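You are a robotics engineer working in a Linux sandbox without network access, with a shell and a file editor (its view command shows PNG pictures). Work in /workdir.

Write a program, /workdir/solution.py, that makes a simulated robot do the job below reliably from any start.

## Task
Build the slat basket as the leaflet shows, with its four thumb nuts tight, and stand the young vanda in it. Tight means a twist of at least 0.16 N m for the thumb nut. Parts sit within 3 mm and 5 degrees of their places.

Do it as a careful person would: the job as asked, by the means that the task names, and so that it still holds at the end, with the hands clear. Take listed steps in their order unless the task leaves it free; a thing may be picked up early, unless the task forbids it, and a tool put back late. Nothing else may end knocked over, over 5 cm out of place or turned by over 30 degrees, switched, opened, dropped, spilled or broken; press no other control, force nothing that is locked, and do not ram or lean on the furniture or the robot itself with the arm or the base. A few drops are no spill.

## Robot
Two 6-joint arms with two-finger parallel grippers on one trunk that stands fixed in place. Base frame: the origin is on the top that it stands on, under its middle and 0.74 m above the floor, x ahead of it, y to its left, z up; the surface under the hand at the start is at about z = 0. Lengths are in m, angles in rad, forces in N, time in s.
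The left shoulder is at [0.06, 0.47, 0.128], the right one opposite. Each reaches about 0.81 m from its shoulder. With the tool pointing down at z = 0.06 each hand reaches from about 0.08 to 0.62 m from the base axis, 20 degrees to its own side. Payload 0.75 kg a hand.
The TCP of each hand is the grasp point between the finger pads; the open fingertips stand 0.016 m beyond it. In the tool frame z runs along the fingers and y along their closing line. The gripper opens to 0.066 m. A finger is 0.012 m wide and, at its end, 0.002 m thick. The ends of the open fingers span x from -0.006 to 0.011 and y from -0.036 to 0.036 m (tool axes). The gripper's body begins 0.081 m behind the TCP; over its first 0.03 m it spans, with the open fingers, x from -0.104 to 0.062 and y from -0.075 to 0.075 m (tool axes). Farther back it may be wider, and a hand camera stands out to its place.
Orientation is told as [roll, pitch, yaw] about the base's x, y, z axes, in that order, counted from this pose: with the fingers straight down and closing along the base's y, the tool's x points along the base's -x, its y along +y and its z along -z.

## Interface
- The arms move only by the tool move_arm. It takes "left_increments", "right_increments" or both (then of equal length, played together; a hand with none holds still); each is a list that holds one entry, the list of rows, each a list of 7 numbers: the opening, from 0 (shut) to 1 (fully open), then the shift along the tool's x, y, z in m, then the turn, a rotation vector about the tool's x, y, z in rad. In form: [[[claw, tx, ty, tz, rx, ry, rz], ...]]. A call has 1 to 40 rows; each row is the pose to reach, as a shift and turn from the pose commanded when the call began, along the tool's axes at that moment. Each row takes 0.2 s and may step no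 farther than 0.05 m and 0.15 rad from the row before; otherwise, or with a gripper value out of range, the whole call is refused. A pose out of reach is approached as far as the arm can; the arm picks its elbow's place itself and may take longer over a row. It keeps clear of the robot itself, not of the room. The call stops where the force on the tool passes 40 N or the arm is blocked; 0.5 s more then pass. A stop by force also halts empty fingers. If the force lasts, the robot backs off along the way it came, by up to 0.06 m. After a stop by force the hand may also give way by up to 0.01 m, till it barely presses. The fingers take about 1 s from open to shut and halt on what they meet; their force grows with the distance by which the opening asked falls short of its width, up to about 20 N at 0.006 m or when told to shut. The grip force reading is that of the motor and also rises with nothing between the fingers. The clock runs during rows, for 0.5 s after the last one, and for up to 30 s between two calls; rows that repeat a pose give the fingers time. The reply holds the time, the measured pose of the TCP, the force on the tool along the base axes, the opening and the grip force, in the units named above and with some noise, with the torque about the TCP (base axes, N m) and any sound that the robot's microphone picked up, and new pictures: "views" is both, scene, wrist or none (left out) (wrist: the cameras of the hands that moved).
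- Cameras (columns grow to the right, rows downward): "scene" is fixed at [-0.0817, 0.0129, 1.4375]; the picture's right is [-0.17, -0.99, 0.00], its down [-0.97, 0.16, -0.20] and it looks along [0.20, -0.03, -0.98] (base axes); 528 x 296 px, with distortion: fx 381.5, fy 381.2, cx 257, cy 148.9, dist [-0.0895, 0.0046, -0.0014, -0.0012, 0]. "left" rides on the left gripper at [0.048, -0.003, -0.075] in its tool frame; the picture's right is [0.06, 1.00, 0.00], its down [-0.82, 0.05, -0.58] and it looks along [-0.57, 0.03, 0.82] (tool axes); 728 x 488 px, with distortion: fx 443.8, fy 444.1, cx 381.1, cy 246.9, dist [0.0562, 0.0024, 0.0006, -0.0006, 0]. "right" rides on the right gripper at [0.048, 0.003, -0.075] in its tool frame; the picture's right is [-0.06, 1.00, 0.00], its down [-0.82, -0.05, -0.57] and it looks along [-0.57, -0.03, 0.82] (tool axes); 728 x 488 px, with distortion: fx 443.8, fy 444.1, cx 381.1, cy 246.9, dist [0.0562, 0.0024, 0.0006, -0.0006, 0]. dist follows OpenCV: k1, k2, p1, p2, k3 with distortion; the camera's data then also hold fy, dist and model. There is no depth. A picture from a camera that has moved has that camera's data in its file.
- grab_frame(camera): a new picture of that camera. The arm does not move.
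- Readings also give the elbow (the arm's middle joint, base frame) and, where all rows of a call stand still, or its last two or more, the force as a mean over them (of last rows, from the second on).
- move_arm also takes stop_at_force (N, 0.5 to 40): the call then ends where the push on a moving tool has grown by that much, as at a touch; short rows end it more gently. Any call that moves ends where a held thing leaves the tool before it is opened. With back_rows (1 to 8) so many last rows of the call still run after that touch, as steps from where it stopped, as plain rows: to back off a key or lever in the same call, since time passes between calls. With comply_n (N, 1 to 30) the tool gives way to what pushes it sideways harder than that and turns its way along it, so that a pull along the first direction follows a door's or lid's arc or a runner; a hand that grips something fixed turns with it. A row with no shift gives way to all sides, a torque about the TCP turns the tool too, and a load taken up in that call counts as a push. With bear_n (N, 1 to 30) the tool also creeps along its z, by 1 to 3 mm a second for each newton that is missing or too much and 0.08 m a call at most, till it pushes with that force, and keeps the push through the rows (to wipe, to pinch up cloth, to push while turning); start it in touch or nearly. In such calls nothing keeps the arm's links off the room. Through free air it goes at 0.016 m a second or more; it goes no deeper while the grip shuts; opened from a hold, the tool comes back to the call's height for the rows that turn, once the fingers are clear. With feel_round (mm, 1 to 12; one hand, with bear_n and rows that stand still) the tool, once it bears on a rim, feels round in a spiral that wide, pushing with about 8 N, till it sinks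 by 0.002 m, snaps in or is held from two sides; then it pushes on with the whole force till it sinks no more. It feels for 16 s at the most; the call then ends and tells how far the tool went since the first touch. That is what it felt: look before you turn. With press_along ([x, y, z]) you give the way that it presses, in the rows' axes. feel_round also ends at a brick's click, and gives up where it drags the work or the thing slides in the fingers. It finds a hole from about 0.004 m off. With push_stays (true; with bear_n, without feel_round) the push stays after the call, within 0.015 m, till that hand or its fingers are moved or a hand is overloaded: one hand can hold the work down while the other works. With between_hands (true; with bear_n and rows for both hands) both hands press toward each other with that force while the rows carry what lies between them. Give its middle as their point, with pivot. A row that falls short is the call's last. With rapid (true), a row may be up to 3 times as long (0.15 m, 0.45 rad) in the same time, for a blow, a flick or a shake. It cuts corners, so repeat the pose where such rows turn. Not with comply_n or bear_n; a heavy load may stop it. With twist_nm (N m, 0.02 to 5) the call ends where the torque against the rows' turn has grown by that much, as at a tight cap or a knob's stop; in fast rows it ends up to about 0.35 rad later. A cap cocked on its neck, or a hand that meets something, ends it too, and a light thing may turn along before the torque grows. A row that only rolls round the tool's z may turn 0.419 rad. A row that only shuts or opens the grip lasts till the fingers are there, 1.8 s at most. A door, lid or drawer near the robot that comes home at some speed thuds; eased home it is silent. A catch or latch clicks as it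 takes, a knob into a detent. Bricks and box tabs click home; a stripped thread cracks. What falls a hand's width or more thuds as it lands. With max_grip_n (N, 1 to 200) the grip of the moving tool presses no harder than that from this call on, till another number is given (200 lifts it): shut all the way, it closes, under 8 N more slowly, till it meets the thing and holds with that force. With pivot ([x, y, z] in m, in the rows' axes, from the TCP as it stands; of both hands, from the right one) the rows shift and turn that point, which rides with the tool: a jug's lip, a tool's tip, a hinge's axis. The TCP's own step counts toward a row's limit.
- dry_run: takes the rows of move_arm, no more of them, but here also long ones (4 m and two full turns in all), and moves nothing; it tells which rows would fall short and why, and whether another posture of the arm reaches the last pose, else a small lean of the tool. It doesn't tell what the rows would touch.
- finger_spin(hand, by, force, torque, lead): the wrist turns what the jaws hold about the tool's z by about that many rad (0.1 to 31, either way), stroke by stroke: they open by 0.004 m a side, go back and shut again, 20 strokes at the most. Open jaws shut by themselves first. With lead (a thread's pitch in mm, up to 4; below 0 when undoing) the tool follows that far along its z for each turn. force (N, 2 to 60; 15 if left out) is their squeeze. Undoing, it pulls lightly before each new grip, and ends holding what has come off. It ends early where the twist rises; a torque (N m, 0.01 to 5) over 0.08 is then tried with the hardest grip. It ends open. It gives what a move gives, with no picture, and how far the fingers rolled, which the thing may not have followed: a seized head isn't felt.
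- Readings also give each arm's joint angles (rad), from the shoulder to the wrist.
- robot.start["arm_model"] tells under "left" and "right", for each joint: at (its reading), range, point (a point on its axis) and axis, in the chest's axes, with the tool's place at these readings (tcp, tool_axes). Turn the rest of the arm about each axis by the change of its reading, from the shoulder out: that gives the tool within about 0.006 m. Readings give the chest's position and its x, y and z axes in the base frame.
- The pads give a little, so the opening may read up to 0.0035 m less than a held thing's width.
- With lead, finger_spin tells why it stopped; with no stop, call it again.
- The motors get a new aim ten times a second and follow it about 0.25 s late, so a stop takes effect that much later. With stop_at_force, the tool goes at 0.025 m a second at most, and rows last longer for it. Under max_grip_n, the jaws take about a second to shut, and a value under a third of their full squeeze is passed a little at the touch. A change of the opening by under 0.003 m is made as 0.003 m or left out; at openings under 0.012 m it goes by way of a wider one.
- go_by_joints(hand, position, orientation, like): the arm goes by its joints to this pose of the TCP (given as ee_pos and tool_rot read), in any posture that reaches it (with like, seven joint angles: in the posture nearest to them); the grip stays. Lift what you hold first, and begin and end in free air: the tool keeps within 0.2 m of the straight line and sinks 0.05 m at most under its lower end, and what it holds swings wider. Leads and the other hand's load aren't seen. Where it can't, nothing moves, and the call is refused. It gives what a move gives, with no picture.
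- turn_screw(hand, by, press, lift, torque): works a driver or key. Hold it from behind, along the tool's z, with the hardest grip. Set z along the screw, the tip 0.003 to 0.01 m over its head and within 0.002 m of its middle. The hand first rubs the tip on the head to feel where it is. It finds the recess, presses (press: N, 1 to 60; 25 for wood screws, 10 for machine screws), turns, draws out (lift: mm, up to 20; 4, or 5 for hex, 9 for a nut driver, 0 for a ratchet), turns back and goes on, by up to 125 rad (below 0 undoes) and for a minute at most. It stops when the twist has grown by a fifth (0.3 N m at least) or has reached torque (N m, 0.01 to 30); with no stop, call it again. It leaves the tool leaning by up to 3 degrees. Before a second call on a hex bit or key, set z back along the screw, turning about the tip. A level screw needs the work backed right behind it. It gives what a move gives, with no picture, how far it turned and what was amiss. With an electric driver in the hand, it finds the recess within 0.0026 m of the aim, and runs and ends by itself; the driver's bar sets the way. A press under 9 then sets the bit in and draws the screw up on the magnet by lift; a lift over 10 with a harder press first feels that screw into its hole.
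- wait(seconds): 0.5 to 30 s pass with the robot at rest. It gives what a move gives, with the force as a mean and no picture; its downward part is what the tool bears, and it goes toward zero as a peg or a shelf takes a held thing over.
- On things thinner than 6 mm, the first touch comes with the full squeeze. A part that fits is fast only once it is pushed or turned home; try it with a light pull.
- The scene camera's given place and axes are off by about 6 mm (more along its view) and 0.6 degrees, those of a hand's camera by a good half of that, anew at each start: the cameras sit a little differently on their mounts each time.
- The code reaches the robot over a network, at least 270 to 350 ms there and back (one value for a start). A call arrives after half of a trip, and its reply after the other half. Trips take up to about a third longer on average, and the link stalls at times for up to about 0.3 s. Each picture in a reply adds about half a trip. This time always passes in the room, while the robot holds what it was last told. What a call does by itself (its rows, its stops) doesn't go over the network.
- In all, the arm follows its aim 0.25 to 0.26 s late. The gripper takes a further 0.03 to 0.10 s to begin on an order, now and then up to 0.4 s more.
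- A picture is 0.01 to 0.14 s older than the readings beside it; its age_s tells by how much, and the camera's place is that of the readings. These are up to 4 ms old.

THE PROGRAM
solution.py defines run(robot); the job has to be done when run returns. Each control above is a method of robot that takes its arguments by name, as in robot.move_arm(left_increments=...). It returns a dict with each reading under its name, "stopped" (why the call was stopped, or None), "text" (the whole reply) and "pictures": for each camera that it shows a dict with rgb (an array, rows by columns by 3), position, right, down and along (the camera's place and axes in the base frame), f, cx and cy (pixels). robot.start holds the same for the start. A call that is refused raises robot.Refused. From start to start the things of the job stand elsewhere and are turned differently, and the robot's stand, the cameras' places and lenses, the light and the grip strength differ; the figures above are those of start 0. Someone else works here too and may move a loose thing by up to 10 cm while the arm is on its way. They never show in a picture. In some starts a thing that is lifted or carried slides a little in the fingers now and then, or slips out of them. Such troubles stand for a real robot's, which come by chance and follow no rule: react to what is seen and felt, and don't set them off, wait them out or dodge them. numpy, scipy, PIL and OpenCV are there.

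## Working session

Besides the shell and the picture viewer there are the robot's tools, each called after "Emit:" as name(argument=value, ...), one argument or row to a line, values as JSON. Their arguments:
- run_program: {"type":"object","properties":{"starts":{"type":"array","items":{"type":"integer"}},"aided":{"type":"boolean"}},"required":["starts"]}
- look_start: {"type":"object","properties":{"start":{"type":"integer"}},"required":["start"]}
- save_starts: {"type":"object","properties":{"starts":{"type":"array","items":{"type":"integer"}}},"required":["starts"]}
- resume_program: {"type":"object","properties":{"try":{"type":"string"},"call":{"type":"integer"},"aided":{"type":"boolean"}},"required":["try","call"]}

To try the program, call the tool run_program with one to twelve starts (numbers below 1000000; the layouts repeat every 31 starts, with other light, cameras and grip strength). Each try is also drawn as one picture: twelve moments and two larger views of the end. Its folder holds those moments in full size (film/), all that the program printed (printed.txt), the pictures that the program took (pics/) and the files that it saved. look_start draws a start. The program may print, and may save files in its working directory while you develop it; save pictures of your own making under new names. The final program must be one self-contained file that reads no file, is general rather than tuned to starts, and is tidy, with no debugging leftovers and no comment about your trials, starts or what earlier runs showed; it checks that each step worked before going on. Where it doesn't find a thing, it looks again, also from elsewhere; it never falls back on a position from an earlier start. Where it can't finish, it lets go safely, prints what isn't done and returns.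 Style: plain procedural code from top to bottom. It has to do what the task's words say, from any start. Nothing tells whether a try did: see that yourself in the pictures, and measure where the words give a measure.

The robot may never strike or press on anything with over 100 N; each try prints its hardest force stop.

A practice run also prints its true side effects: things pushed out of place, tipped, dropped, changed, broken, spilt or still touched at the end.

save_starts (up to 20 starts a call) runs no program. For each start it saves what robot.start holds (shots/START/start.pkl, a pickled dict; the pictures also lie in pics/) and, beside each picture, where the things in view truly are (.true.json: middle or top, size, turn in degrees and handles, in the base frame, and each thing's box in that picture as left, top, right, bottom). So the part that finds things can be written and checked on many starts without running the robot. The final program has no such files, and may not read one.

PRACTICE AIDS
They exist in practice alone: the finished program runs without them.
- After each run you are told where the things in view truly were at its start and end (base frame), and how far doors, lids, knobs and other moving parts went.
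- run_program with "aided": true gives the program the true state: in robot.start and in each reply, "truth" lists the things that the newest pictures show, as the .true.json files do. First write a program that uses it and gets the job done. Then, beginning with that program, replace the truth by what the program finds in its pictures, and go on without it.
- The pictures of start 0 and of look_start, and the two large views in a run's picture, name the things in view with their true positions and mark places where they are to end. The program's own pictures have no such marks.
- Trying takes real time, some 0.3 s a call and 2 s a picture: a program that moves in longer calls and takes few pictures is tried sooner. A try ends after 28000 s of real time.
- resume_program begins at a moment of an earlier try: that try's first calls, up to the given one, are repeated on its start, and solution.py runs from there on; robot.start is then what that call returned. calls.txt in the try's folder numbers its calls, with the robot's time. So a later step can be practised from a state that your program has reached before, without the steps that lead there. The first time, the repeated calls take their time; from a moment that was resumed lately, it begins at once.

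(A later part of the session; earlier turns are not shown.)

```bash
cd /workdir; cat dev/m_move.py dev/m_look.py
```

```text
from m_plan import *

# ---------------------------------------------------------------- moving an arm

START_SAG = np.array([0., -.012, -.008, 0., 0., 0.])
START_PLAY = np.array([.0025, .012, .009, .003, .004, .004])


def new_arm(side):
    return Record(side=side, q=None, command=None, edge=np.zeros(6), sag=START_SAG.copy(), play=START_PLAY.copy(),
                  opening=FULL_OPEN, width=FULL_OPEN, load=None, parked=False, view=None, barred=[])


def take_readings(job, reply):
    for arm in job.arms.values():
        arm.q = solve_joints(arm.side, read_pose(reply, arm.side))
        arm.width, arm.angles = reply[arm.side + '_grip_width'], list(reply[arm.side + '_joint angles'])
        arm.force, arm.moment = np.array(reply[arm.side + '_force']), np.array(reply[arm.side + '_moment'])
        if arm.side in reply.get('pictures', {}):
            arm.view = hand_view(job, reply, arm.side)
    return reply


def play_rows(job, arm, commands, **options):
    """Sends joint commands, one for each row, as increments of the tool; tells why the call was stopped, if it was."""
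    origin = inverse(forward(arm.side, arm.command))
    rows = [[arm.opening / FULL_OPEN, *map(float, pose_twist(origin @ T))] for T in forward(arm.side, np.array(commands))]
    options[arm.side + '_increments'] = [rows]
    try:
        stopped = take_readings(job, job.robot.move_arm(**options))['stopped']
    except job.robot.Refused as refusal:
        stopped = str(refusal)
    arm.command, arm.parked = commands[-1], False
    if stopped:
        log('STOPPED', stopped, 'M', arm.moment * 100, 'lead', (arm.command - arm.q) * 1000, [l for l in job.robot.last['text'].split('\n') if 'sound' in l or 'heard' in l])  #D
        fix_command(job, arm, arm.q)
    return stopped


def fix_command(job, arm, q):
    """A short move by joints makes the commanded pose known exactly."""
    arm.command, arm.edge = q + arm.sag, np.zeros(6)
    T = forward(arm.side, arm.command)
    rpy = Rotation.from_matrix((T @ DOWN)[:3, :3]).as_euler('xyz')
    try:
        take_readings(job, job.robot.go_by_joints(hand=arm.side, position=T[:3, 3].tolist(), orientation=rpy.tolist(), like=arm.angles))
    except job.robot.Refused as refusal:  #D
        log('FIX REFUSED', refusal)  #D
    except job.robot.Refused:
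        pass


def spaced(side, path, step):
    """Resamples a joint path into rows no longer than step, easing in and out."""
    fine = np.vstack([np.linspace(a, b, 12, endpoint=False) for a, b in zip(path, path[1:])] + [path[-1]])
    T = forward(side, fine)
    spin = Rotation.from_matrix((inverse(T[:-1]) @ T[1:])[:, :3, :3]).magnitude()
    length = np.r_[0, np.cumsum(np.maximum(norm(np.diff(T[:, :3, 3], axis=0)) / step, spin / min(.105, 4 * step)) + 1e-9)]
    count = int(length[-1] + 1.9) if length[-1] > .5 else 1
    pace = np.ones(count)
    pace[[0, -1]] = .5
    marks = np.cumsum(pace) / pace.sum() * length[-1]
    return np.stack([np.interp(marks, length, fine[:, j]) for j in range(6)], 1)


def follow(job, arm, path, step=.032, look=False, free=True, **options):
    """Takes the arm's readings along a joint path, leading each joint by its friction."""
    rows = spaced(arm.side, np.vstack([arm.q, path]), step)
    parts = np.array_split(rows, (len(rows) + 33) // 34)
    for part in parts:
        last = part is parts[-1]
        commands, before, begin = [], arm.q, arm.q
        for q in part:
            arm.edge = np.clip(arm.edge + (q - before) / .0006, -1, 1)
            commands.append(q + arm.sag + arm.edge * arm.play)
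            before = q
        if play_rows(job, arm, commands + commands[-1:] * (last + (last and look)), views='wrist' if look and last else 'none', **options):
            return False
        if norm((forward(arm.side, arm.q) - forward(arm.side, part[-1]))[:3, 3]) > .03:
            log('SHORT', (arm.q - part[-1]) * 1000, part[-1], arm.force)  #D
            arm.barred.append(part[-1])
            fix_command(job, arm, arm.q)
            return False
        if free and last:
            miss = np.clip(part[-1] - arm.q, -.02, .02) * (np.abs(arm.edge) == 1)
            arm.sag += .5 * miss
            arm.play = np.clip(arm.play + .12 * miss * arm.edge * (np.abs(part[-1] - begin) > .004), .5 * START_PLAY, 2 * START_PLAY)
    return True


def nudge(job, arm, change, rows=1, **options):
    """Changes only some joints; the commands of the others stay as they are."""
    edge = np.where(change == 0, arm.edge, np.sign(change))
    taken_up = arm.command + (edge - arm.edge) * arm.play
    commands, arm.edge = list(np.linspace(taken_up, taken_up + change, rows + 1)[1:]), edge
    return not play_rows(job, arm, commands + commands[-1:], views='none', **options)


def set_opening(job, arm, opening):
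    arm.opening = opening
    if play_rows(job, arm, [arm.command] * 2, views='none'):
        play_rows(job, arm, [arm.command] * 2, views='none')


def relax(job, arm):
    """Takes the command back to where the arm is, so that it no longer bears on what it touches."""
    arm.edge = np.zeros(6)
    play_rows(job, arm, [arm.q + arm.sag], views='none')


def take_picture(job, arm):
    play_rows(job, arm, [arm.command], views='wrist')


def tool_pose(job, arm):
    return true_pose(job, arm.side, arm.q)


def straight(job, arm, T, step=.012, **options):
    """Moves the tool along a straight line to the true pose T."""
    now = tool_pose(job, arm)
    spin = pose_twist(inverse(now) @ T)[3:]
    poses = np.array([shift(*(s * (T - now)[:3, 3])) @ now @ twist_pose(np.r_[0, 0, 0, s * spin]) for s in np.linspace(0, 1, 7)[1:]])
    path = joints_for(job, arm.side, poses)
    path = path[np.isfinite(path).all(1)]
    return len(path) > 0 and follow(job, arm, path, step, **options)


def travel(job, arm, goal, look=False, floor=0., opening=None):
    arm.opening = opening or arm.opening
    path = route(job, arm, goal, floor)
    if path is None:  #D
        log('NO ROUTE', arm.side, goal)  #D
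    return path is not None and follow(job, arm, path, look=look)


def park(job, arm):
    if not arm.parked:
        arm.parked = travel(job, arm, park_joints(arm.side), floor=ABOVE_ALL * (not job.surveyed))


def park_joints(side):
    return solve_joints(side, hand_pose(.3, .36 if side == 'left' else -.36, .33, 0, -.2))
from m_find import *

# ---------------------------------------------------------------- looking about

KIT = {'pale': 8, 'dark': 4, 'strap': 2, 'nut': 4, 'vanda': 1}


def free_hand(job, arm):
    """Gets the other arm out of the way."""
    if not other_arm(job, arm).load:
        park(job, other_arm(job, arm))


def shown_points(job, arm, poses, points, farthest):
    cameras = poses @ camera_mount(arm.side, job.mean[ARM_SLOT[arm.side]])
    seen = carry(inverse(cameras), points)
    return in_sight(job.open_view[arm.side], project(arm.view, seen), 22) & (norm(seen) < farthest) & (seen[..., 2] > .05)


def look_at(job, arm, points, distance, weights=None, leans=(-.55, .1), unlike=(), least=.3, floor=0., haste=.05):
    """Takes a picture from where the open hand's camera shows most of the points; tells which those are."""
    weights, count = np.full(len(points), 1 / len(points)) if weights is None else weights, 900
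    poses = hand_pose(0., 0., 0., job.dice.uniform(-np.pi, np.pi, count), job.dice.uniform(*leans, count), job.dice.uniform(-.25, .25, count))
    ray = pixel_rays(arm.view, arm.view.centre * job.dice.uniform([.9, .4], [1.1, 1.1], (count, 2)))
    aim = np.einsum('nij,nj->ni', poses[:, :3, :3], carry(MOUNT[arm.side], distance * ray / norm(ray)[:, None]))
    near = weights * np.exp(-np.maximum(norm(points[:, :2] - SHOULDER[arm.side][:2]), .55) / .05)
    poses[:, :3, 3] = points[job.dice.choice(len(points), count, p=near / near.sum())] - aim
    q = joints_for(job, arm.side, poses)
    poses, q = poses[joint_room(q) > .1], q[joint_room(q) > .1]
    shown = shown_points(job, arm, poses, points, 1.4 * distance)
    alike = sum(np.exp(-norm(poses[:, :3, 0] - T[:3, 0]) ** 2) + np.exp(-norm((poses[:, :3, 3] - T[:3, 3]) / .12) ** 2) for T in unlike)
    score = shown @ weights - .4 * alike - haste * np.abs(q - arm.q) @ [2, 2, 2, 1, 1, 1]
    balls, solids = room_balls(job), hand_solids(FULL_OPEN)
    for k in np.argsort(-score):
        if shown[k] @ weights > least and clearance(job, arm.side, q[k], solids, balls, floor)[0] > TRAVEL_GAP:
            free_hand(job, arm)
            if travel(job, arm, q[k], True, floor, FULL_OPEN):
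                return shown[k]
    return None


def meet_base(job):
    """Finds the base and the leaflet, and gauges both arms on the base."""
    scene = scene_view(job.robot.grab_frame(camera='scene')['pictures']['scene'])
    job.grey['scene'] = table_grey(job, [scene])
    job.base = add_thing(job, 'base', np.eye(4))
    for guess in base_guesses(job, scene):
        put_thing(job, job.base, guess)
        job.room = shift(*guess[:2, 3])
        job.leaflet = find_leaflet(job, scene)
        job.leaflet_balls = leaflet_balls(job.room @ shift(*job.leaflet))
        log('leaflet', job.leaflet * 1000, 'base', guess[:2, 3] * 1000)  #D
        fits = [base_looks(job, arm) for arm in job.arms.values()]
        if all(fits):
            prior = job.cover.copy()
            for view, fit in 3 * (fits[0] + fits[1]):
                job.cover = prior.copy() if fit is fits[0][0][1] else job.cover
                learn(job, view, [(job.base, facing_like(job, view, job.base, fit))])
            job.room = shift(*job.mean[job.base.slot][:2])
            job.leaflet_balls = leaflet_balls(job.room @ shift(*job.leaflet))
            log('base', job.mean[job.base.slot] * 1000, *[np.degrees(job.mean[ARM_SLOT[s]][:6]) for s in SIDES])  #D
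            return True
    return False


def base_looks(job, arm):
    poses, views, fits = [], [], []
    while len(fits) < 3 and len(poses) < len(fits) + 3:
        if look_at(job, arm, carry(pose_of(job, job.base), BASE[0][::9, :3]), .38, leans=(-.5, .3), unlike=poses, floor=ABOVE_ALL) is None:
            break
        poses, views = poses + [tool_pose(job, arm)], views + [arm.view]
        learn_mount(job, arm.view)
        job.grey[arm.side] = table_grey(job, views)
        hide_fingers(job, arm.view)
        fit = find_base(job, arm.view)
        log('base look', arm.side, *(fit and (fit.count, fit.support) or ()))  #D
        fits += [(arm.view, fit)] * bool(fit)
    return fits


def missing(job):
    """The kinds of which fewer have been found than the job still needs."""
    return [kind for kind, count in KIT.items() if sum(thing.kind == kind for thing in job.things) + sum(sort == kind for sort, _ in job.placed) < count]


def table_cells(job):
    x, y = np.mgrid[-.08:.7:.03, -.63:.64:.03]
    cells = np.c_[x.ravel(), y.ravel(), np.full(x.size, .01)]
    inner = carry(inverse(job.room), cells)
    reach = np.min([norm(cells[:, :2] - at[:2]) for at in SHOULDER.values()], 0)
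    balls = np.vstack([FIXTURES, job.leaflet_balls])
    free = (norm(cells[:, None] - balls[:, :3]) > balls[:, 3] + .02).all(1) & ((inner[:, 0] < job.leaflet[0]) | (np.abs(inner[:, 1] - job.leaflet[1]) > LEAFLET_HALF_WIDTH))
    return cells[free & (reach < .66) & (np.abs(inner[:, 1]) < ROOM_HALF_WIDTH - .05) & (inner[:, 0] < .28) & (np.abs(inner[:, :2]).max(1) > .08)]


def survey(job, rounds=3):
    """Looks over the whole table, and again from elsewhere while something is missing."""
    cells, views = table_cells(job), []
    need = np.ones(len(cells))
    for again in range(rounds):
        for arm in sorted(job.arms.values(), key=lambda arm: arm.parked):
            own = norm(cells[:, :2] - SHOULDER[arm.side][:2]) < norm(cells[:, :2] - SHOULDER[other_arm(job, arm).side][:2]) + .05
            for _ in range(8):
                shown = look_at(job, arm, cells, .44, (need + 1e-6) * own / 100, least=.14, floor=ABOVE_ALL, haste=.012)
                if shown is None:
                    break
                need[shown] *= .12
                views.append(arm.view)
                note_things(job, arm.view)
                if again and not missing(job):
                    return True
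        if 'vanda' in missing(job):
            meet_vanda(job, views)
        log('survey', len(views), [(kind, [thing.seen for thing in job.things if thing.kind == kind]) for kind in KIT])  #D
        job.surveyed = True
        if not missing(job):
            return True
        need = np.sqrt(need)
    return False


def look_round(job, place, radius=.13):
    """Pictures of the table round a place, from several sides, till nothing is missing."""
    cells, arm, poses, views = table_cells(job), nearest_arm(job, place), [], []
    cells = cells[norm(cells[:, :2] - place) < radius]
    weights = np.exp(-(norm(cells[:, :2] - place) / radius) ** 2)
    while len(views) < 3 and len(cells) and missing(job):
        shown = look_at(job, arm, cells, .33, weights / weights.sum(), unlike=poses, least=.15, floor=ABOVE_ALL * ('vanda' in missing(job)))
        if shown is None:
            break
        weights[shown] *= .4
        poses, views = poses + [tool_pose(job, arm)], views + [arm.view]
        note_things(job, arm.view)
    log('look round', place * 1000, len(views), missing(job))  #D
    return views


def nearest_arm(job, place):
    return min(job.arms.values(), key=lambda arm: norm(SHOULDER[arm.side][:2] - place[:2]))


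def gauge_vanda(job, T, floor=0.):
    """The vanda's pose from three close pictures round T; None if it isn't there."""
    arm, poses, views = nearest_arm(job, T[:3, 3]), [], []
    while len(views) < 3 and look_at(job, arm, carry(T, BALLS['vanda'][:, :3]), .28, leans=(-.4, .5), unlike=poses, floor=floor, haste=.02) is not None:
        poses, views = poses + [tool_pose(job, arm)], views + [arm.view]
        fit = inside_basket(job, T) and basket_fit(job, arm.view, [(VANDA_BOXES, inverse(camera_of(job, arm.view)) @ T)])
        if fit and fit.count > 120:
            learn(job, arm.view, [(job.base, fit)])
    T, green = fit_vanda(job, views, T, .012)
    log('gauge vanda', len(views), green, T[:3, 3] * 1000, np.degrees(yaw_of(T)))  #D
    for k, view in enumerate(views):  #D
        picture(f'vanda{k}', spots_on(view, carry(inverse(camera_of(job, view)) @ T, VANDA)))  #D
    return T if len(views) > 1 and green > .4 * len(views) else None


def spots_on(view, points):  #D
    im = view.rgb.copy()  #D
    for p in project(view, points):  #D
        cv2.circle(im, (int(p[0] * 16), int(p[1] * 16)), 24, (0, 255, 255), -1, cv2.LINE_AA, 4)  #D
    return im  #D


def meet_vanda(job, views):
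    """Enters the vanda, if these pictures show it standing."""
    T = find_vanda(job, views)
    T = None if T is None else gauge_vanda(job, T, ABOVE_ALL)
    if T is not None:
        job.things = [thing for thing in job.things if thing is job.base or thing.seen > 2 or norm((pose_of(job, thing) - T)[:2, 3]) > .07]
        add_thing(job, 'vanda', T)


def basket_fit(job, view, screens=(), doubt=1.):
    """Fits the base where it is expected, with the parts on it hiding some of its edges."""
    T, _, _, spread = expected(job, *camera_motion(job, view), job.base)
    spread = 4 * spread + doubt * body_spread(.0005, .0005, .0003, .002, .002, .004)
    fit = search_fit(view, BASE, T, spread, 1 + 8 * (doubt > 1), .75, basket_screens(job, T)[1:] + list(screens))
    log('basket fit', *(fit and (fit.count, fit.support, pose_twist(inverse(T) @ fit.T) * 1000) or ()))  #D
    return fit if fit and fit.count > 24 and fit.support > (.65 if fit.count > 60 else .85) else None


def base_may_have_moved(job, by):
    job.cover[job.base.slot, job.base.slot] += np.diag([by, by, 8 * by]) ** 2


def check_basket(job, arm, focus=None, unlike=()):
    """Looks at the basket till its base has been fitted."""
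    poses = list(unlike)
    for doubt in (2, 30, 300):
        points = carry(pose_of(job, job.base), BASE[0][::12, :3] if focus is None else np.vstack([BASE[0][::24, :3], focus]))
        if look_at(job, arm, points, .27, unlike=poses, leans=(-.55, .2), haste=.12) is None:
            return False
        poses.append(tool_pose(job, arm))
        fit = basket_fit(job, arm.view, doubt=doubt)
        if fit and fit.count > 200:
            learn(job, arm.view, [(job.base, fit)])
            return True
    return False
```

```bash
cd /workdir; cat dev/m_find.py
```

```text
from m_move import *

# ---------------------------------------------------------------- finding loose things by their holes

TABLE_CORNER, TABLE_CELLS = np.array([-.12, -.68]), (840, 1360)    # a top view with 1 mm cells


def top_pixels(view, camera, z):
    rows, columns = TABLE_CELLS
    x, y = np.meshgrid(np.arange(3.5, rows, 8), np.arange(3.5, columns, 8), indexing='ij')
    points = np.dstack([x / 1000 + TABLE_CORNER[0], y / 1000 + TABLE_CORNER[1], np.full(x.shape, z)])
    seen = carry(inverse(camera), points)
    pixels = np.where((seen[..., 2:] > .3 * norm(seen)[..., None]) & (norm(seen)[..., None] < 2 * camera[2, 3]), project(view, seen), -1e4)
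    return cv2.resize(pixels.astype(np.float32), (columns, rows))


def table_grey(job, views):
    x, y = np.mgrid[.05:.46:.008, -.45:.45:.008]
    colours = []
    for view in views:
        pixels = project(view, carry(inverse(camera_of(job, view)), np.dstack([x, y, 0 * x])))
        colours.append(sample(view.rgb, pixels)[in_sight(view, pixels)])
    return np.median(np.vstack(colours), 0)


def holes_in(view, camera):
    """Pixels of spots that are darker than all round them and about as large as the parts' holes."""
    pixels = top_pixels(view, camera, .01)
    free = cv2.erode(cv2.remap((~view.masked).astype(np.uint8), pixels, None, cv2.INTER_NEAREST), np.ones((11, 11), np.uint8))
    x, y, w, h = cv2.boundingRect(free)
    if min(w, h) < 20:
        return np.zeros((0, 2))
    pixels, free = pixels[y:y + h, x:x + w], free[y:y + h, x:x + w]
    light = cv2.GaussianBlur(np.log(sample(view.rgb[..., 0].astype(np.float32), pixels) + 12), (0, 0), 1)
    around = [np.roll(light, (round(5 * np.cos(a)), round(5 * np.sin(a))), (0, 1)) for a in np.arange(12) * np.pi / 6]
    depth = cv2.GaussianBlur((np.min(around, 0) + np.mean(around, 0)) / 2 - light, (0, 0), 1)
    rows, columns = np.nonzero((depth == cv2.dilate(depth, np.ones((9, 9), np.uint8))) & (depth > .09) & (np.min(around, 0) - light > .07) & (free > 0))
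    found = []
    for k in np.argsort(-depth[rows, columns])[:40]:
        window = np.s_[max(rows[k] - 3, 0):rows[k] + 4, max(columns[k] - 3, 0):columns[k] + 4]
        weight = np.maximum(depth[window] - .3 * depth[rows[k], columns[k]], 0)
        found.append((pixels[window] * weight[..., None]).sum((0, 1)) / weight.sum())
    return np.reshape(found, (-1, 2))


def colour_kind(job, view, T, points):
    """What the colour at these points of a body is like: pale wood or brass, dark wood, or no colour at all."""
    pixels = project(view, carry(T, points))
    pixels = pixels[in_sight(view, pixels, 1)]
    if len(pixels) < 4:
        return None
    red, green, blue = np.median(sample(view.rgb, pixels), 0) / job.grey[view.side] + .02
    if red - blue < .17 * red:
        return 'plain'
    return 'pale' if green - blue > .4 * (red - blue) else 'dark'


BAR_MIDDLE = np.c_[np.r_[-.07, -.068, np.linspace(-.052, -.032, 8), np.linspace(.032, .052, 8), .068, .07], np.zeros(20)]
NUT_FACE = .007 * np.c_[np.cos(np.arange(12) * np.pi / 6), np.sin(np.arange(12) * np.pi / 6)]
FACES = {'pale': (BAR_MIDDLE, SLAT_TALL, ('pale',)), 'dark': (BAR_MIDDLE, SLAT_TALL, ('dark',)),
         'strap': (BAR_MIDDLE, STRAP_TALL, ('plain',)), 'nut': (NUT_FACE, NUT_TALL, ('plain', 'pale'))}


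def looks_like(job, view, T, kind):
    points, z, colours = FACES[kind]
    return colour_kind(job, view, T, np.c_[points, np.full(len(points), z)]) in colours


def bar_from_hole(view, camera, hole, z):
    """The pose of the bar with this hole at one end whose long edges show best."""
    spot = on_plane(camera, pixel_rays(view, hole), z)
    poses = flat_pose(spot[0], spot[1], np.radians(np.arange(0, 360, 1.))) @ shift(x=PITCH)
    along = np.linspace(-.072, .072, 30)
    lines = [np.c_[along, np.full(30, sign * y), np.full(30, z)] for sign in (-1, 1) for y in (.006, .01)]
    lines += [np.c_[np.full(30, x), along / 14, np.full(30, z)] for x in (-.073, -.078)]
    pixels = project(view, carry(inverse(camera) @ poses, np.vstack(lines)))
    colour, seen = sample(view.lab, pixels).reshape(360, 3, 2, 30, 3), in_sight(view, pixels).reshape(360, 3, 2, 30).all(2)
    contrast = np.sqrt(norm(colour[:, :, 0] - colour[:, :, 1])) * seen
    inner = np.sqrt(norm(colour[:, 0, 0] - colour[:, 1, 0])) * seen[:, 0] * seen[:, 1]
    score = ((contrast.sum(2) / (seen.sum(2) + 3)) @ [1, 1, .5] - inner.sum(1) / (seen[:, 0].sum(1) + 3)) * (seen[:, :2].sum((1, 2)) > 14)
    return poses[np.argmax(score)]


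def body_spread(*sizes):
    return np.diag(sizes) ** 2.


def convincing(job, view, fit, kind):
    share, support = {'nut': (.6, .85), 'strap': (.3, .6)}.get(kind, (.22, .68))
    return bool(fit) and fit.support > support and fit.count > share * len(SHAPES[kind][0]) and looks_like(job, view, fit.T, kind)


def candidates(job, view, holes):
    """Slats, straps and nuts that fit the picture round these holes, best first."""
    camera, found = camera_of(job, view), []
    for hole in holes:
        spot = on_plane(camera, pixel_rays(view, hole), NUT_TALL)
        colour = colour_kind(job, view, inverse(camera), spot + np.c_[.8 * NUT_FACE, np.zeros(12)])
        for kind in [kind for kind, face in FACES.items() if colour in face[2]]:
            T = flat_pose(spot[0], spot[1], 0) if kind == 'nut' else bar_from_hole(view, camera, hole, FACES[kind][1])
            fit = fit_edges(view, SHAPES[kind], inverse(camera) @ T, body_spread(.002, .002, .002, .01, .01, .03), reach=5)
            if convincing(job, view, fit, kind) and abs((camera @ fit.T)[2, 3]) < .008:
                found.append((kind, fit))
    kept = []
    for kind, fit in sorted(found, key=lambda item: -item[1].support * item[1].count):
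        if not any(overlap(camera @ fit.T, kind, camera @ other.T, sort) for sort, other in kept):
            kept.append((kind, fit))
    return kept


def spine(T, kind):
    return carry(T, np.c_[np.linspace(-.065, .065, 14) * (kind != 'nut'), np.zeros((14, 2))])[:, :2]


def overlap(A, kind, B, sort):
    return norm(spine(A, kind)[:, None] - spine(B, sort)).min() < .013


def base_guesses(job, view):
    """The likeliest poses of the bare base, by matching its outline in a top view of the picture."""
    pixels = top_pixels(view, camera_of(job, view), .02)[1::3, 1::3]
    red, green, blue = np.moveaxis(sample(view.rgb, pixels) / job.grey[view.side], -1, 0)
    wooden = np.clip((red - blue) / (red + .02) / .15 - 1.3, -1, 1)
    wooden = (np.where(green - blue > .35 * (red - blue), wooden, -1) * in_sight(view, pixels)).astype(np.float32)
    grid = np.dstack([*np.mgrid[-38:39, -38:39] * .003, np.zeros((77, 77))])
    yaws, scores = np.radians(np.arange(-90, 90, 4)), []
    for yaw in yaws:
        x, y = np.abs(np.moveaxis(carry(turn(2, -yaw), grid), -1, 0))[:2]
        wood = ((x < .075) & (np.abs(y - PITCH) < .009)) | ((x < .037) & (y < .075))
        pattern = np.where(wood, 1 + 2. * (x > .04), -.8 * ((x < .088) & (y < .088)))
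        scores.append(cv2.filter2D(wooden, -1, pattern.astype(np.float32)))
    scores, guesses = np.array(scores), []
    for _ in range(4):
        k, row, column = np.unravel_index(np.argmax(scores), scores.shape)
        guesses.append(flat_pose(*(TABLE_CORNER + np.array([row, column]) * .003 + .001), yaws[k]))
        scores[np.abs(wrap(yaws - yaws[k], np.pi)) < .3, max(row - 8, 0):row + 9, max(column - 8, 0):column + 9] = -1e9
    return guesses


def search_fit(view, shape, start, spread, tries, enough=.85, screens=()):
    """The best of several fits begun at poses scattered round start."""
    best, scatter = None, np.random.default_rng(0).multivariate_normal(np.zeros(6), spread, tries)
    for k in range(tries):
        fit = fit_edges(view, shape, start @ twist_pose(scatter[k] * (k > 0)), spread, screens, 16)
        fit = fit and fit_edges(view, shape, fit.T, spread, screens, 6)
        if fit and (best is None or fit.support > best.support):
            best = fit
        if best and best.support > enough:
            break
    return best


def find_base(job, view):
    for T in base_guesses(job, view)[:2]:
        fit = search_fit(view, BASE, inverse(camera_of(job, view)) @ T, body_spread(.004, .004, .012, .04, .04, .04), 25)
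        if fit and fit.count > 300 and fit.support > .75:
            return fit
    return None


def facing_like(job, view, thing, fit):
    """The fit, turned about the vertical as far as the thing's symmetry allows, to match the thing's known yaw."""
    angle = yaw_of(pose_of(job, thing)) - yaw_of(camera_of(job, view) @ fit.T)
    spin = turn(2, angle if thing.kind == 'nut' else angle - wrap(angle, np.pi))
    A = adjoint(inverse(spin))
    return Record(**{**vars(fit), 'T': fit.T @ spin, 'offset': A @ fit.offset, 'cover': A @ fit.cover @ A.T})


def inside_basket(job, T):
    return np.abs((inverse(pose_of(job, job.base)) @ T)[:2, 3]).max() < .072


def basket_screens(job, T):
    """What the basket, at T in the camera's frame, hides."""
    return [(BASE[1], T)] + [(SHAPES[kind][1], T @ seat) for kind, seat in job.placed if kind not in ('nut', 'vanda')]


def note_things(job, view):
    """Enters the loose parts that the picture shows, and counts against those that it should show and doesn't."""
    (camera, motion), sightings, absent = camera_motion(job, view), [], []
    eye, screens = camera[:3, 3], basket_screens(job, inverse(camera) @ pose_of(job, job.base))
    for thing in loose_parts(job):
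        T, _, _, spread = expected(job, camera, motion, thing)
        line = np.c_[spine(pose_of(job, thing), thing.kind), np.full(14, .01)]
        shown = in_sight(view, project(view, carry(inverse(camera), line)), 12) & (norm(line - eye) < 1.8 * eye[2])
        shown[shown] = ~blocked_sight(job, eye, line[shown], [thing])
        if shown.mean() > .4:
            fit = fit_edges(view, SHAPES[thing.kind], T, 4 * spread + body_spread(.001, .001, .0005, .005, .005, .01), screens, reach=7)
            if convincing(job, view, fit, thing.kind) and (thing.kind == 'nut' or fit.matched[np.abs(fit.points[:, 0]) > .056].sum() > 14):
                sightings.append((thing, fit))
            elif shown.all():
                absent.append(thing)
    holes = holes_in(view, camera)
    spots = on_plane(camera, pixel_rays(view, holes), .012)
    known = np.vstack([np.full((1, 2), 9.)] + [spine(camera @ fit.T, thing.kind) for thing, fit in sightings])
    fresh = (norm(spots[:, None, :2] - known).min(1) > .014) & ~blocked_sight(job, eye, spots, loose_parts(job))
    for kind, fit in candidates(job, view, holes[fresh]):
        T = camera @ fit.T
        if not inside_basket(job, T) and not any(overlap(T, kind, camera @ other.T, thing.kind) for thing, other in sightings):
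            same = [thing for thing in job.things if thing.kind == kind and norm((pose_of(job, thing) - T)[:2, 3]) < .016]
            thing = same[0] if same else add_thing(job, kind, T)
            sightings.append((thing, facing_like(job, view, thing, fit)))
    learn(job, view, sightings)
    found = [thing for thing, _ in sightings]
    for thing in loose_parts(job):
        if not among(thing, found):
            thing.missed += among(thing, absent)
            covered = any(overlap(pose_of(job, thing), thing.kind, pose_of(job, other), other.kind) for other in found if other.kind != 'nut')
            if thing.missed > (thing.seen > 1) or covered:
                log('forget', thing.kind, thing.name, thing.seen, covered, pose_of(job, thing)[:2, 3] * 1000)  #D
                drop_thing(job, thing)
    return found


def loose_parts(job):
    return [thing for thing in job.things if thing.kind in FACES and not thing.stray]


def find_leaflet(job, view):
    """The middle of the leaflet's lower edge, counted from the base: there the table gives way to a bright sheet."""
    x, y = np.mgrid[.1:.36:.003, -.39:.39:.003]
    light = np.log(sample(view.lab[..., 0], project(view, carry(inverse(view.camera) @ job.room, np.dstack([x, y, 0 * x])))) + 5)
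    rise = np.clip(np.roll(light, -2, 0) - np.roll(light, 2, 0), 0, .15)[2:-25].astype(np.float32)
    aside = np.abs(np.arange(-85, 86)[None] * .003)
    score = cv2.filter2D(rise, -1, np.where(aside < LEAFLET_HALF_WIDTH, 1, -1).astype(np.float32))
    row, column = np.unravel_index(np.argmax(score * (np.abs(y[0]) < .13)), score.shape)
    return np.array([x[row + 2, 0], y[0, column]])


# ---------------------------------------------------------------- finding the vanda by its green

def green_of(job, view):
    red, green, blue = np.moveaxis(cv2.GaussianBlur(view.rgb / job.grey[view.side], (0, 0), 1), -1, 0)
    return cv2.GaussianBlur(np.clip((green - np.maximum(red, blue)) / (green + .06) / .08 - 1.5, -1, 1).astype(np.float32), (0, 0), 2.8)


def green_votes(job, views, points):
    """For each point, how green the pictures are there, summed over those that show it."""
    votes = np.zeros(points.shape[:-1])
    for view in views:
        if not hasattr(view, 'green'):
            view.green = green_of(job, view)
        seen = carry(inverse(camera_of(job, view)), points)
        pixels = project(view, seen)
        votes += sample(view.green, pixels) * (in_sight(view, pixels) & (seen[..., 2] > .05))
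    return votes


def fit_vanda(job, views, start, reach=.005):
    """Slides and turns the vanda from start till its stem and its leaves' ribs lie on green; gives the pose and how green they are."""
    fits = []
    for T in both_ways(start):
        for spread in np.geomspace(reach, .0003, 9):
            x, y, swing, spin = job.dice.normal(0, spread, (4, 160)) * (np.arange(160) > 0)
            middle = shift(*carry(T, STEM)[-1])
            poses = middle @ flat_pose(x, y, 8 * swing) @ inverse(middle) @ T @ turn(2, 15 * spin)
            score = green_votes(job, views, carry(poses, VANDA)).mean(1)
            T = poses[np.argmax(score)]
        fits.append((T, score.max()))
    return max(fits, key=lambda fit: fit[1])


def find_vanda(job, views):
    """The pose of the standing vanda, from its stem over the root ball; None if the pictures don't agree on one."""
    x, y = np.mgrid[-.1:.7:.005, -.66:.66:.005]
    stem = np.mean([green_votes(job, views, np.dstack([x, y, z + 0 * x])) for z in np.linspace(.062, .13, 6)], 0)
    best = np.argmax(stem - .3 * np.maximum(green_votes(job, views, np.dstack([x, y, .02 + 0 * x])), 0))
    poses = flat_pose(x.flat[best], y.flat[best], np.radians(np.arange(0, 360, 3)))
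    T, green = fit_vanda(job, views, poses[np.argmax(green_votes(job, views, carry(poses, VANDA)).sum(1))])
    return T if green > .6 else None
```

```bash
cd /workdir; cat dev/m_part.py dev/m_rods.py
```

```text
from m_look import *

# ---------------------------------------------------------------- grips and what they cost

GRIP_WIDTH = {'pale': .016, 'dark': .016, 'strap': .016, 'nut': .0225, 'vanda': .013}
OPENING = {'pale': .029, 'dark': .029, 'strap': .029, 'nut': .0355, 'vanda': .04}
HOLES = np.array([[-PITCH, 0, 0], [PITCH, 0, 0]])
HOVER = .045
STROKE = .88           # how far the hand can roll to either side of a strap without meeting the hoop


def tip_height(lean):
    """The height of the TCP at which the leaning fingers just reach the table."""
    return FINGERTIP * np.cos(lean) + np.maximum(.0085 * np.sin(lean), -.002 * np.sin(lean))


def grips_for(kind, seating=True):
    """TCP poses in the part's frame, the camera looking along it, and what each costs; not all of them will do for seating it."""
    leans = np.array([0, -.1, .1, -.2, .2, -.3, .3, -.42, .45, -.55, .6])
    if kind == 'vanda':
        z, lean = (a.ravel() for a in np.meshgrid([.13, .115], 1.6 * leans))
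        return hand_pose(0., 0., z, 0., lean), 3 * np.abs(lean) + 20 * (.13 - z)
    if kind == 'nut':
        lean = leans[:1 if seating else None]
        return hand_pose(0., 0., .0025 + tip_height(lean), 0., lean), 3 * np.abs(lean)
    offset, lean = (a.ravel() for a in np.meshgrid([.024, .034, .01, -.01, -.03, .046, -.048], leans - .05))
    grips = hand_pose(-offset, 0., .003 * (kind != 'strap') + tip_height(lean), 0., lean)
    cost = 3 * np.abs(lean + .05) + np.tile([0, .6, 1, 1.2, 2, 2, 3], len(leans))
    if not seating:
        swayed = [shift(z=.002) @ grips[::2] @ shift(z=FINGERTIP) @ turn(0, sway) @ shift(z=-FINGERTIP) for sway in (-.16, .16) if kind != 'strap']
        return np.vstack([grips, *swayed]), np.concatenate([cost] + [cost[::2] + 2] * len(swayed))
    holes = carry(inverse(grips @ MOUNT['left']), HOLES + [0, 0, FACES[kind][1]])
    shown = (np.abs(holes[..., 1]) < .5 * holes[..., 2]) & [True, kind != 'strap']
    keep = shown.any(1) & (np.abs(offset) < .04)
    return grips[keep], (cost + ~shown @ [.8, .4])[keep]


def turns_of(kind):
    """The turns about the vertical that leave the part looking the same."""
    return turn(2, np.linspace(0, 2 * np.pi, 16 if kind == 'nut' else 2, endpoint=False))


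def hover_height(kind):
    return .09 if kind == 'vanda' else HOVER


def strain(job, arm, poses, lifts, opening, skip=(), gap=.002, more_balls=np.zeros((0, 4))):
    """What it costs to have the tool at each pose and at these heights over it; inf where it can't."""
    q = joints_for(job, arm.side, shift(z=np.array(lifts))[:, None] @ poses)
    room = joint_room(q).min(0)
    cost, able = np.full(len(poses), np.inf), room > .06
    if able.any():
        balls = np.vstack([room_balls(job, skip), more_balls])
        gaps = clearance(job, arm.side, q[:, able].reshape(-1, 6), hand_solids(opening), balls, -.01).reshape(len(lifts), -1).min(0)
        cost[able] = np.where(gaps > gap, 4 * np.maximum(.35 - room[able], 0) + 100 * np.maximum(.008 - gaps, 0), np.inf)
    return cost + sum(3 * (np.abs(q - barred).max(-1).min(0) < .25) for barred in arm.barred)


def taking_costs(job, arm, T, kind, grips, skip=()):
    """Costs of the grips on a part at T, for each of its turns."""
    poses, lifts = (T @ turns_of(kind))[:, None] @ grips, np.linspace(0, hover_height(kind), 3)
    return strain(job, arm, poses.reshape(-1, 4, 4), lifts, OPENING[kind], skip).reshape(poses.shape[:2])


def seating_costs(job, arm, seat, kind, grips):
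    """Costs of the grips for bringing a part to its seat, for either way round, and how far short of the seat it is let go."""
    ways, opening = pose_of(job, job.base) @ both_ways(seat), GRIP_WIDTH[kind] + .008
    if kind == 'nut':
        costs = [strain(job, arm, way @ turn(2, [-STROKE, 0, STROKE]) @ grips, (0, .026), opening, [job.base]).max() for way in ways]
        return (costs + (np.sign(seat[0, 3]) == [1, -1]))[:, None], np.zeros((2, 1))
    top = (.1 if kind == 'vanda' else ROD_TOP + .02) - seat[2, 3]
    drops = np.array([0, .004, .008, .012] if seat[2, 3] < .05 and kind != 'vanda' else [0])
    costs = np.array([[strain(job, arm, way @ grips, np.linspace(drop, top, 5), opening, gap=.003 * (kind != 'strap')) + 100 * drop for way in ways] for drop in drops])
    return costs.min(0), drops[costs.argmin(0)]


def plan_part(job, kind, seat):
    """The cheapest way to bring a part of this kind to its seat with one arm."""
    grips, extra = grips_for(kind)
    plans = []
    for arm in job.arms.values():
        seating, drops = seating_costs(job, arm, seat, kind, grips)
        nearer = norm(SHOULDER[arm.side] - job.room[:3, 3]) < norm(SHOULDER[other_arm(job, arm).side] - job.room[:3, 3])
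        for thing in [thing for thing in job.things if thing.kind == kind and np.isfinite(seating).any()]:
            cost = taking_costs(job, arm, pose_of(job, thing), kind, grips, [thing])[:, None] + seating + extra
            end, way, k = np.unravel_index(np.argmin(cost), cost.shape)
            handy = norm(SHOULDER[other_arm(job, arm).side] - pose_of(job, thing)[:3, 3]) < .56
            plans.append(Record(cost=cost[end, way, k] + .5 * nearer + .5 * handy + thing.tries, arm=arm, thing=thing, end=turns_of(kind)[end],
                                grip=grips[k], seat=both_ways(seat)[way], drop=drops[way, k]))
    return min([plan for plan in plans if np.isfinite(plan.cost)], key=lambda plan: plan.cost, default=None)


def plan_handover(job, kind, seat):
    """A part, the arm that can take it and a free place for it from where the other arm can bring it to its seat."""
    (grips, extra), (loose, more), turns = grips_for(kind), grips_for(kind, False), turns_of(kind)
    for second in sorted(job.arms.values(), key=lambda arm: norm(SHOULDER[arm.side] - job.room[:3, 3])):
        first, seating = other_arm(job, second), seating_costs(job, second, seat, kind, grips)[0].min(0) + extra
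        things = [thing for thing in job.things if thing.kind == kind]
        taking = np.array([taking_costs(job, first, pose_of(job, thing), kind, loose, [thing]) + more + thing.tries for thing in things])
        plans = []
        for spot in free_spots(job, kind) if np.isfinite(seating).any() and np.isfinite(taking).any() else []:
            onward = (taking_costs(job, second, spot, kind, grips) + seating).min()
            cost = taking[:, :, None] + taking_costs(job, first, spot, kind, loose) + onward
            n, end, way, k = np.unravel_index(np.argmin(cost), cost.shape)
            if np.isfinite(cost.min()):
                plans.append(Record(cost=cost.min(), arm=first, thing=things[n], end=turns[end], grip=loose[k], spot=spot @ turns[way]))
            if len(plans) > 10:
                break
        if plans:
            return min(plans, key=lambda plan: plan.cost)
    return None


def free_spots(job, kind, near=None):
    """Free places on the table, the roomiest first: near a given place, or else where both arms reach."""
    x, y, yaw = (a.ravel() for a in np.mgrid[-.18:.19:.02, -.18:.19:.02, 0:np.pi:np.pi / (1 if kind == 'nut' else 8)])
    middle = np.array([.24, 0]) if near is None else near
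    poses, balls = flat_pose(x + middle[0], y + middle[1], yaw), room_balls(job)
    balls = balls[(balls[:, 2] < .03) & (norm(balls[:, :2] - middle) < .4)]
    ends = carry(poses, HOLES * (.01 if kind == 'nut' else 1.15))
    gap = gap_to_segment(ends[:, 0], ends[:, 1], balls) - (.03 if kind == 'vanda' else .01)
    on_table = norm(ends[:, :, None, :2] - table_cells(job)[:, :2]).min(2).max(1) < .03
    reach = np.array([norm(poses[:, :2, 3] - at[:2]) for at in SHOULDER.values()])
    score = np.minimum(gap, .03) - .3 * np.maximum((reach.max(0) if near is None else reach.min(0)) - .52, 0) - .05 * np.hypot(x, y) * (near is not None)
    order = np.argsort(job.dice.uniform(0, .004, len(x)) - score)
    return poses[order[((gap > .012) & on_table & (poses[:, 0, 3] > .06))[order]][:80]]


# ---------------------------------------------------------------- taking a part and putting it down

def sighted(job, view, thing):
    """Whether the picture shows the thing where it was; its place is brought up to date."""
    if thing.kind == 'vanda':
        T, green = fit_vanda(job, [view], pose_of(job, thing))
        log('vanda check', green, (T - pose_of(job, thing))[:2, 3] * 1000, np.degrees(wrap(yaw_of(T) - yaw_of(pose_of(job, thing)))))  #D
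        return green > .2 and norm((T - pose_of(job, thing))[:2, 3]) < .008
    return among(thing, note_things(job, view))


def take(job, arm, thing, end, grip):
    """Grips the part and lifts it; end turns the part's frame to the one that grip is given in."""
    free_hand(job, arm)
    thing.tries += 1
    was, hover = pose_of(job, thing), hover_height(thing.kind)
    if not travel(job, arm, joints_for(job, arm.side, shift(z=hover) @ was @ end @ grip), True, opening=FULL_OPEN):
        return False
    found = sighted(job, arm.view, thing)
    log('take', arm.side, thing.kind, thing.name, found, pose_twist(inverse(was) @ pose_of(job, thing))[[0, 1, 5]] * 1000)  #D
    if not found:
        drop_thing(job, thing)
        return False
    T, arm.opening = pose_of(job, thing) @ end @ grip, OPENING[thing.kind]
    if not np.isfinite(strain(job, arm, T[None], (0, hover / 2), arm.opening, [thing], 0.)[0]) or not lower_to(job, arm, shift(z=-.001 * (thing.kind == 'strap')) @ T):
        straight(job, arm, shift(z=hover) @ T)
        return False
    if thing.kind == 'strap':
        relax(job, arm)
    set_opening(job, arm, 0.)
    arm.load = Record(kind=thing.kind, pose=inverse(tool_pose(job, arm)) @ pose_of(job, thing) @ end)
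    arm.load.pose[1, 3] = 0
    log('gripped', arm.width * 1000)  #D
    drop_thing(job, thing)
    if abs(arm.width + .001 - GRIP_WIDTH[thing.kind]) > .003:
        let_go(job, arm)
        return False
    straight(job, arm, shift(z=HOVER) @ tool_pose(job, arm), look=True)
    return check_load(job, arm)


def lower_to(job, arm, T):
    """Comes down to T in three goes, so that the last starts close above it."""
    for lift in (.022, .008, 0):
        if not straight(job, arm, shift(z=lift) @ T, .012 if lift > .01 else .005, free=lift > 0):
            return False
    log('lowered', (tool_pose(job, arm) - T)[:3, 3] * 1000)  #D
    return True


def let_go(job, arm, lift=0.):
    kind = arm.load.kind
    job.last_place[kind] = tool_pose(job, arm)[:2, 3]
    set_opening(job, arm, OPENING[kind] if kind == 'vanda' else min(arm.width + .01, FULL_OPEN))
    arm.load = None
    straight(job, arm, shift(z=lift or hover_height(kind)) @ tool_pose(job, arm), .02)


def still_held(job, arm):
    if arm.load and arm.width < GRIP_WIDTH[arm.load.kind] - .0045:
        log('LOST', arm.load.kind, arm.width * 1000, tool_pose(job, arm)[:3, 3] * 1000)  #D
        job.last_place[arm.load.kind], arm.load = tool_pose(job, arm)[:2, 3], None
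    return bool(arm.load)


def check_load(job, arm):
    """Measures how the held part sits in the fingers, from the hand's latest picture; it may have pivoted between them."""
    if not still_held(job, arm) or arm.load.kind == 'vanda':
        return bool(arm.load)
    mount, load, fits = camera_mount(arm.side, job.mean[ARM_SLOT[arm.side]]), arm.load, []
    spread = body_spread(.002, .001, .002, .004, .004, .004) if load.kind == 'nut' else body_spread(.003, .001, .002, .02, .04, .015)
    for pivot in (0,) if load.kind == 'nut' else (0, .12, -.12, .25, -.25, .4, -.4, .55, -.55, .7, -.7):
        start = shift(.003, 0, .011) @ turn(1, pivot) @ shift(-.003, 0, -.011) @ load.pose
        fits += filter(None, [search_fit(arm.view, SHAPES[load.kind], inverse(mount) @ start, spread, 6 if pivot else 14, .86)])
        if fits and fits[-1].support > .8:
            break
    fit = max(fits, key=lambda fit: fit.support + .03 * (fit is fits[0]), default=None)
    log('held', *(fit and (fit.count, fit.support, pose_twist(inverse(load.pose) @ mount @ fit.T) * 1000, len(fits)) or ()))  #D
    fit and picture('held', overlay(arm.view, fit))  #D
    if not fit or fit.support < .62:
        return False
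    load.pose = mount @ fit.T
    return True


def overlay(view, fit):  #D
    im, px = view.rgb.copy(), project(view, carry(fit.T, fit.points))  #D
    for p, m in zip(px, fit.matched):  #D
        cv2.circle(im, (int(p[0] * 16), int(p[1] * 16)), 20, (0, 255, 255) if m else (255, 0, 255), -1, cv2.LINE_AA, 4)  #D
    return im  #D


def put_down(job, arm, spot):
    if not travel(job, arm, joints_for(job, arm.side, shift(z=.04) @ spot @ inverse(arm.load.pose)), True):
        return False
    kind, known = arm.load.kind, check_load(job, arm)
    if not arm.load:
        return False
    lower_to(job, arm, spot @ inverse(arm.load.pose))
    let_go(job, arm)
    spot = gauge_vanda(job, spot) if kind == 'vanda' else spot
    if known and spot is not None:
        add_thing(job, kind, spot).seen = 2
    return True


def put_aside(job, arm):
    """Lays what the hand still holds on a free place nearby."""
    for _ in range(3):
        if still_held(job, arm):
            spots = free_spots(job, arm.load.kind, tool_pose(job, arm)[:2, 3])
            spots = (spots[:, None] @ turns_of(arm.load.kind)).reshape(-1, 4, 4)
            cost = strain(job, arm, spots @ inverse(arm.load.pose), (.003, HOVER), OPENING[arm.load.kind]) + np.linspace(0, 2, len(spots))
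            log('put aside', cost.min(), spots[np.argmin(cost), :2, 3] * 1000)  #D
            if np.isfinite(cost.min()):
                put_down(job, arm, spots[np.argmin(cost)])
    return not arm.load


def search(job, kind):
    """Looks for a missing part: round its last place first, then all over the table."""
    views = look_round(job, job.last_place[kind]) if kind in job.last_place else []
    if kind == 'vanda' and views:
        meet_vanda(job, views)
    return kind not in missing(job) or survey(job)


def fetch(job, kind, seat):
    """Gets a part of this kind into a hand that can bring it to its seat; gives the plan for that."""
    for _ in range(10):
        if not all([put_aside(job, arm) for arm in job.arms.values()]):
            return None
        if kind in missing(job):
            search(job, kind)
        plan = plan_part(job, kind, seat)
        if plan:
            log('PLAN', kind, len(job.placed), plan.arm.side, plan.thing.name, plan.cost, 'grip', plan.grip[:3, 3] * 1000, 'lean', plan.grip[0, 2], 'drop', plan.drop * 1000)  #D
            if take(job, plan.arm, plan.thing, plan.end, plan.grip):
                return plan
        else:
            plan = plan_handover(job, kind, seat)
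            log('handover', plan and (plan.arm.side, plan.thing.name, plan.cost, plan.spot[:2, 3] * 1000))  #D
            if plan is None:
                return None
            if take(job, plan.arm, plan.thing, plan.end, plan.grip):
                put_down(job, plan.arm, plan.spot)
    return None
from m_part import *

# ---------------------------------------------------------------- threading a part onto the rods

def holes_of(kind):
    return HOLES[:1] * 0 if kind == 'nut' else HOLES


def shoulder_lever(job, arm):
    return norm((tool_pose(job, arm) @ arm.load.pose)[:2, 3] - SHOULDER[arm.side][:2])


def seat_joints(job, arm, seat, z):
    return joints_for(job, arm.side, shift(z=z - seat[2, 3]) @ pose_of(job, job.base) @ seat @ inverse(arm.load.pose))


def aim_errors(job, arm, seat, q):
    """How the holes miss the rods and how the part is tilted, once the shoulder alone has lowered it to their tips."""
    for _ in range(2):
        T = true_pose(job, arm.side, q) @ arm.load.pose
        q = q + [0, (T[2, 3] - ROD_TOP) / shoulder_lever(job, arm), 0, 0, 0, 0]
    T, holes = true_pose(job, arm.side, q) @ arm.load.pose, holes_of(arm.load.kind)
    return (carry(T, holes) - carry(pose_of(job, job.base) @ seat, holes))[:, :2].ravel(), T[:2, 2]


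def aim(job, arm, seat, tolerance):
    """Trims the joints till the holes are over the rods, with the wrist alone where that tilts the part little."""
    for _ in range(9):
        miss, tilt = aim_errors(job, arm, seat, arm.q)
        log('  aim', miss * 1000, np.degrees(tilt))  #D
        if norm(miss.reshape(-1, 2)).max() < tolerance and norm(tilt) < .03:
            return True
        slopes = [np.concatenate(aim_errors(job, arm, seat, arm.q + d)) - np.r_[miss, tilt] for d in np.eye(6) * 1e-4]
        scale = np.r_[np.full(len(miss), .0002), .012, .012]
        J, error = np.transpose(slopes) * 1e4 / scale[:, None], np.r_[miss, tilt] / scale
        for joints in ([3, 4, 5], [0, 2, 3, 4, 5]):
            change, A = np.zeros(6), J[:, joints]
            change[joints] = -np.linalg.solve(A.T @ A + np.eye(len(joints)) / .04 ** 2, A.T @ error)
            if norm(error + J @ change) < 2:
                break
        change[np.abs(change) < .0008] = 0
        lift = (tool_pose(job, arm) - true_pose(job, arm.side, arm.q + change))[2, 3]
        change[1] = -lift / shoulder_lever(job, arm) * (lift > .002)
        before = arm.q  #D
        if not nudge(job, arm, change):
            return False
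        log('    change', change * 1000, 'got', (arm.q - before) * 1000)  #D
    return False


def load_height(job, arm):
    """The height of the held part's underside at its higher hole."""
    return carry(tool_pose(job, arm) @ arm.load.pose, holes_of(arm.load.kind))[:, 2].max()


def hover_over(job, arm, seat):
    """Brings the held part over the rods and measures it and the basket there."""
    q = seat_joints(job, arm, seat, ROD_TOP)
    q[1] -= .014 / norm(forward(arm.side, q)[:2, 3] - SHOULDER[arm.side][:2])
    if joint_room(q) < 0 or not travel(job, arm, q, True) or not check_load(job, arm):
        return False
    if norm((tool_pose(job, arm) @ arm.load.pose)[:2, 2]) > .1:
        return hover_over(job, arm, seat)
    held = inverse(camera_mount(arm.side, job.mean[ARM_SLOT[arm.side]])) @ arm.load.pose
    fit = basket_fit(job, arm.view, [(np.array([[0, 0, .007, .078, .011, .009]]), held)])
    if fit:
        picture('basket', overlay(arm.view, fit))  #D
        learn(job, arm.view, [(job.base, fit)])
    return True


def sink_to(job, arm, z):
    """Lowers the held part by the shoulder alone, making up once or twice for what friction holds back."""
    for _ in range(3):
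        gap = (tool_pose(job, arm) @ arm.load.pose)[2, 3] - z
        if gap > .002:
            before = arm.q[1]  #D
            nudge(job, arm, np.array([0, min(gap, .06 if _ == 0 else .004) / shoulder_lever(job, arm), 0, 0, 0, 0]), int(gap / .004) + 1)
            log('  sink', gap * 1000, 'got', (arm.q[1] - before) * shoulder_lever(job, arm) * 1000, 'lead', (arm.command - arm.q) * 1000, arm.force)  #D
    take_picture(job, arm)


def thread_on(job, arm, seat, drop):
    """Lowers the held slat or strap down the rods to its seat and lets go."""
    for _ in range(4):
        if not hover_over(job, arm, seat):
            return False
        aim(job, arm, seat, .0006)
        sink_to(job, arm, ROD_TOP - .009)
        base_may_have_moved(job, .0005)
        if not check_load(job, arm):
            return False
        log('engage', (load_height(job, arm) - ROD_TOP) * 1000, aim_errors(job, arm, seat, arm.q)[0] * 1000, arm.force)  #D
        if load_height(job, arm) < ROD_TOP - .003:
            for _ in range(2):
                z = (tool_pose(job, arm) @ arm.load.pose)[2, 3]
                if z > seat[2, 3] + drop + .002:
                    follow(job, arm, [seat_joints(job, arm, seat, z) for z in np.linspace(z, seat[2, 3] + drop, 6)[1:]], .007)
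                log('seated', (load_height(job, arm) - seat[2, 3] - drop) * 1000, (tool_pose(job, arm) @ arm.load.pose - pose_of(job, job.base) @ seat)[:2, 3] * 1000, arm.force)  #D
            let_go(job, arm, ROD_TOP + .025 - seat[2, 3] + .03 * (arm.load.kind == 'strap'))
            base_may_have_moved(job, .002)
            return True
        straight(job, arm, shift(z=.02) @ tool_pose(job, arm))
    return False


def find_on_rods(job, arm, kind, seat):
    """The pose, in the base's frame, in which new pictures show the part on or over its seat; None if they don't."""
    poses, rise = [], ROD_TOP - seat[2, 3]
    spread = body_spread(.0005, .0005, .003, .003, .003, .003) if kind == 'nut' else body_spread(.001, .001, .002, .01, .02, .01)
    while len(poses) < 3 and check_basket(job, arm, carry(seat, SHAPES[kind][0][::2 if kind == 'nut' else 8, :3]), poses):
        poses.append(tool_pose(job, arm))
        T = inverse(camera_of(job, arm.view)) @ pose_of(job, job.base)
        lifts = [(0, 0)] + [(a, b) for a in np.linspace(0, rise, 4) for b in np.linspace(0, rise, 4) if len(poses) > 1 and abs(a - b) < .06 * (kind != 'nut') + .001]
        starts = [T @ seat @ shift(z=(a + b) / 2) @ turn(1, np.arctan2(a - b, 2 * PITCH)) for a, b in lifts]
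        fits = [fit_edges(arm.view, SHAPES[kind], start, spread, basket_screens(job, T), reach=10) for start in starts]
        fit = max(filter(None, fits), key=lambda fit: fit.support + .1 * (fit is fits[0]), default=None)
        log('verify', *(fit and (fit.count, fit.support, pose_twist(inverse(T @ seat) @ fit.T) * 1000) or ()), 'base', job.mean[job.base.slot] * 1000)  #D
        fit and picture('verify', overlay(arm.view, fit))  #D
        if fit and fit.support > .7 and (len(poses) > 1 or on_seat(kind, inverse(T) @ fit.T, seat)):
            return inverse(T) @ fit.T
    return None


def on_seat(kind, T, seat):
    return T is not None and (carry(T, holes_of(kind))[:, 2] - seat[2, 3]).max() < .0028


def set_bar(job, plan):
    """Threads the held slat or strap on; one that is left hanging on the rods is entered as a stray."""
    kind = plan.arm.load.kind
    if not thread_on(job, plan.arm, plan.seat, plan.drop):
        return False
    T = find_on_rods(job, plan.arm, kind, plan.seat)
    if T is not None and not on_seat(kind, T, plan.seat):
        add_thing(job, kind, pose_of(job, job.base) @ T, stray=True)
    return on_seat(kind, T, plan.seat)
```

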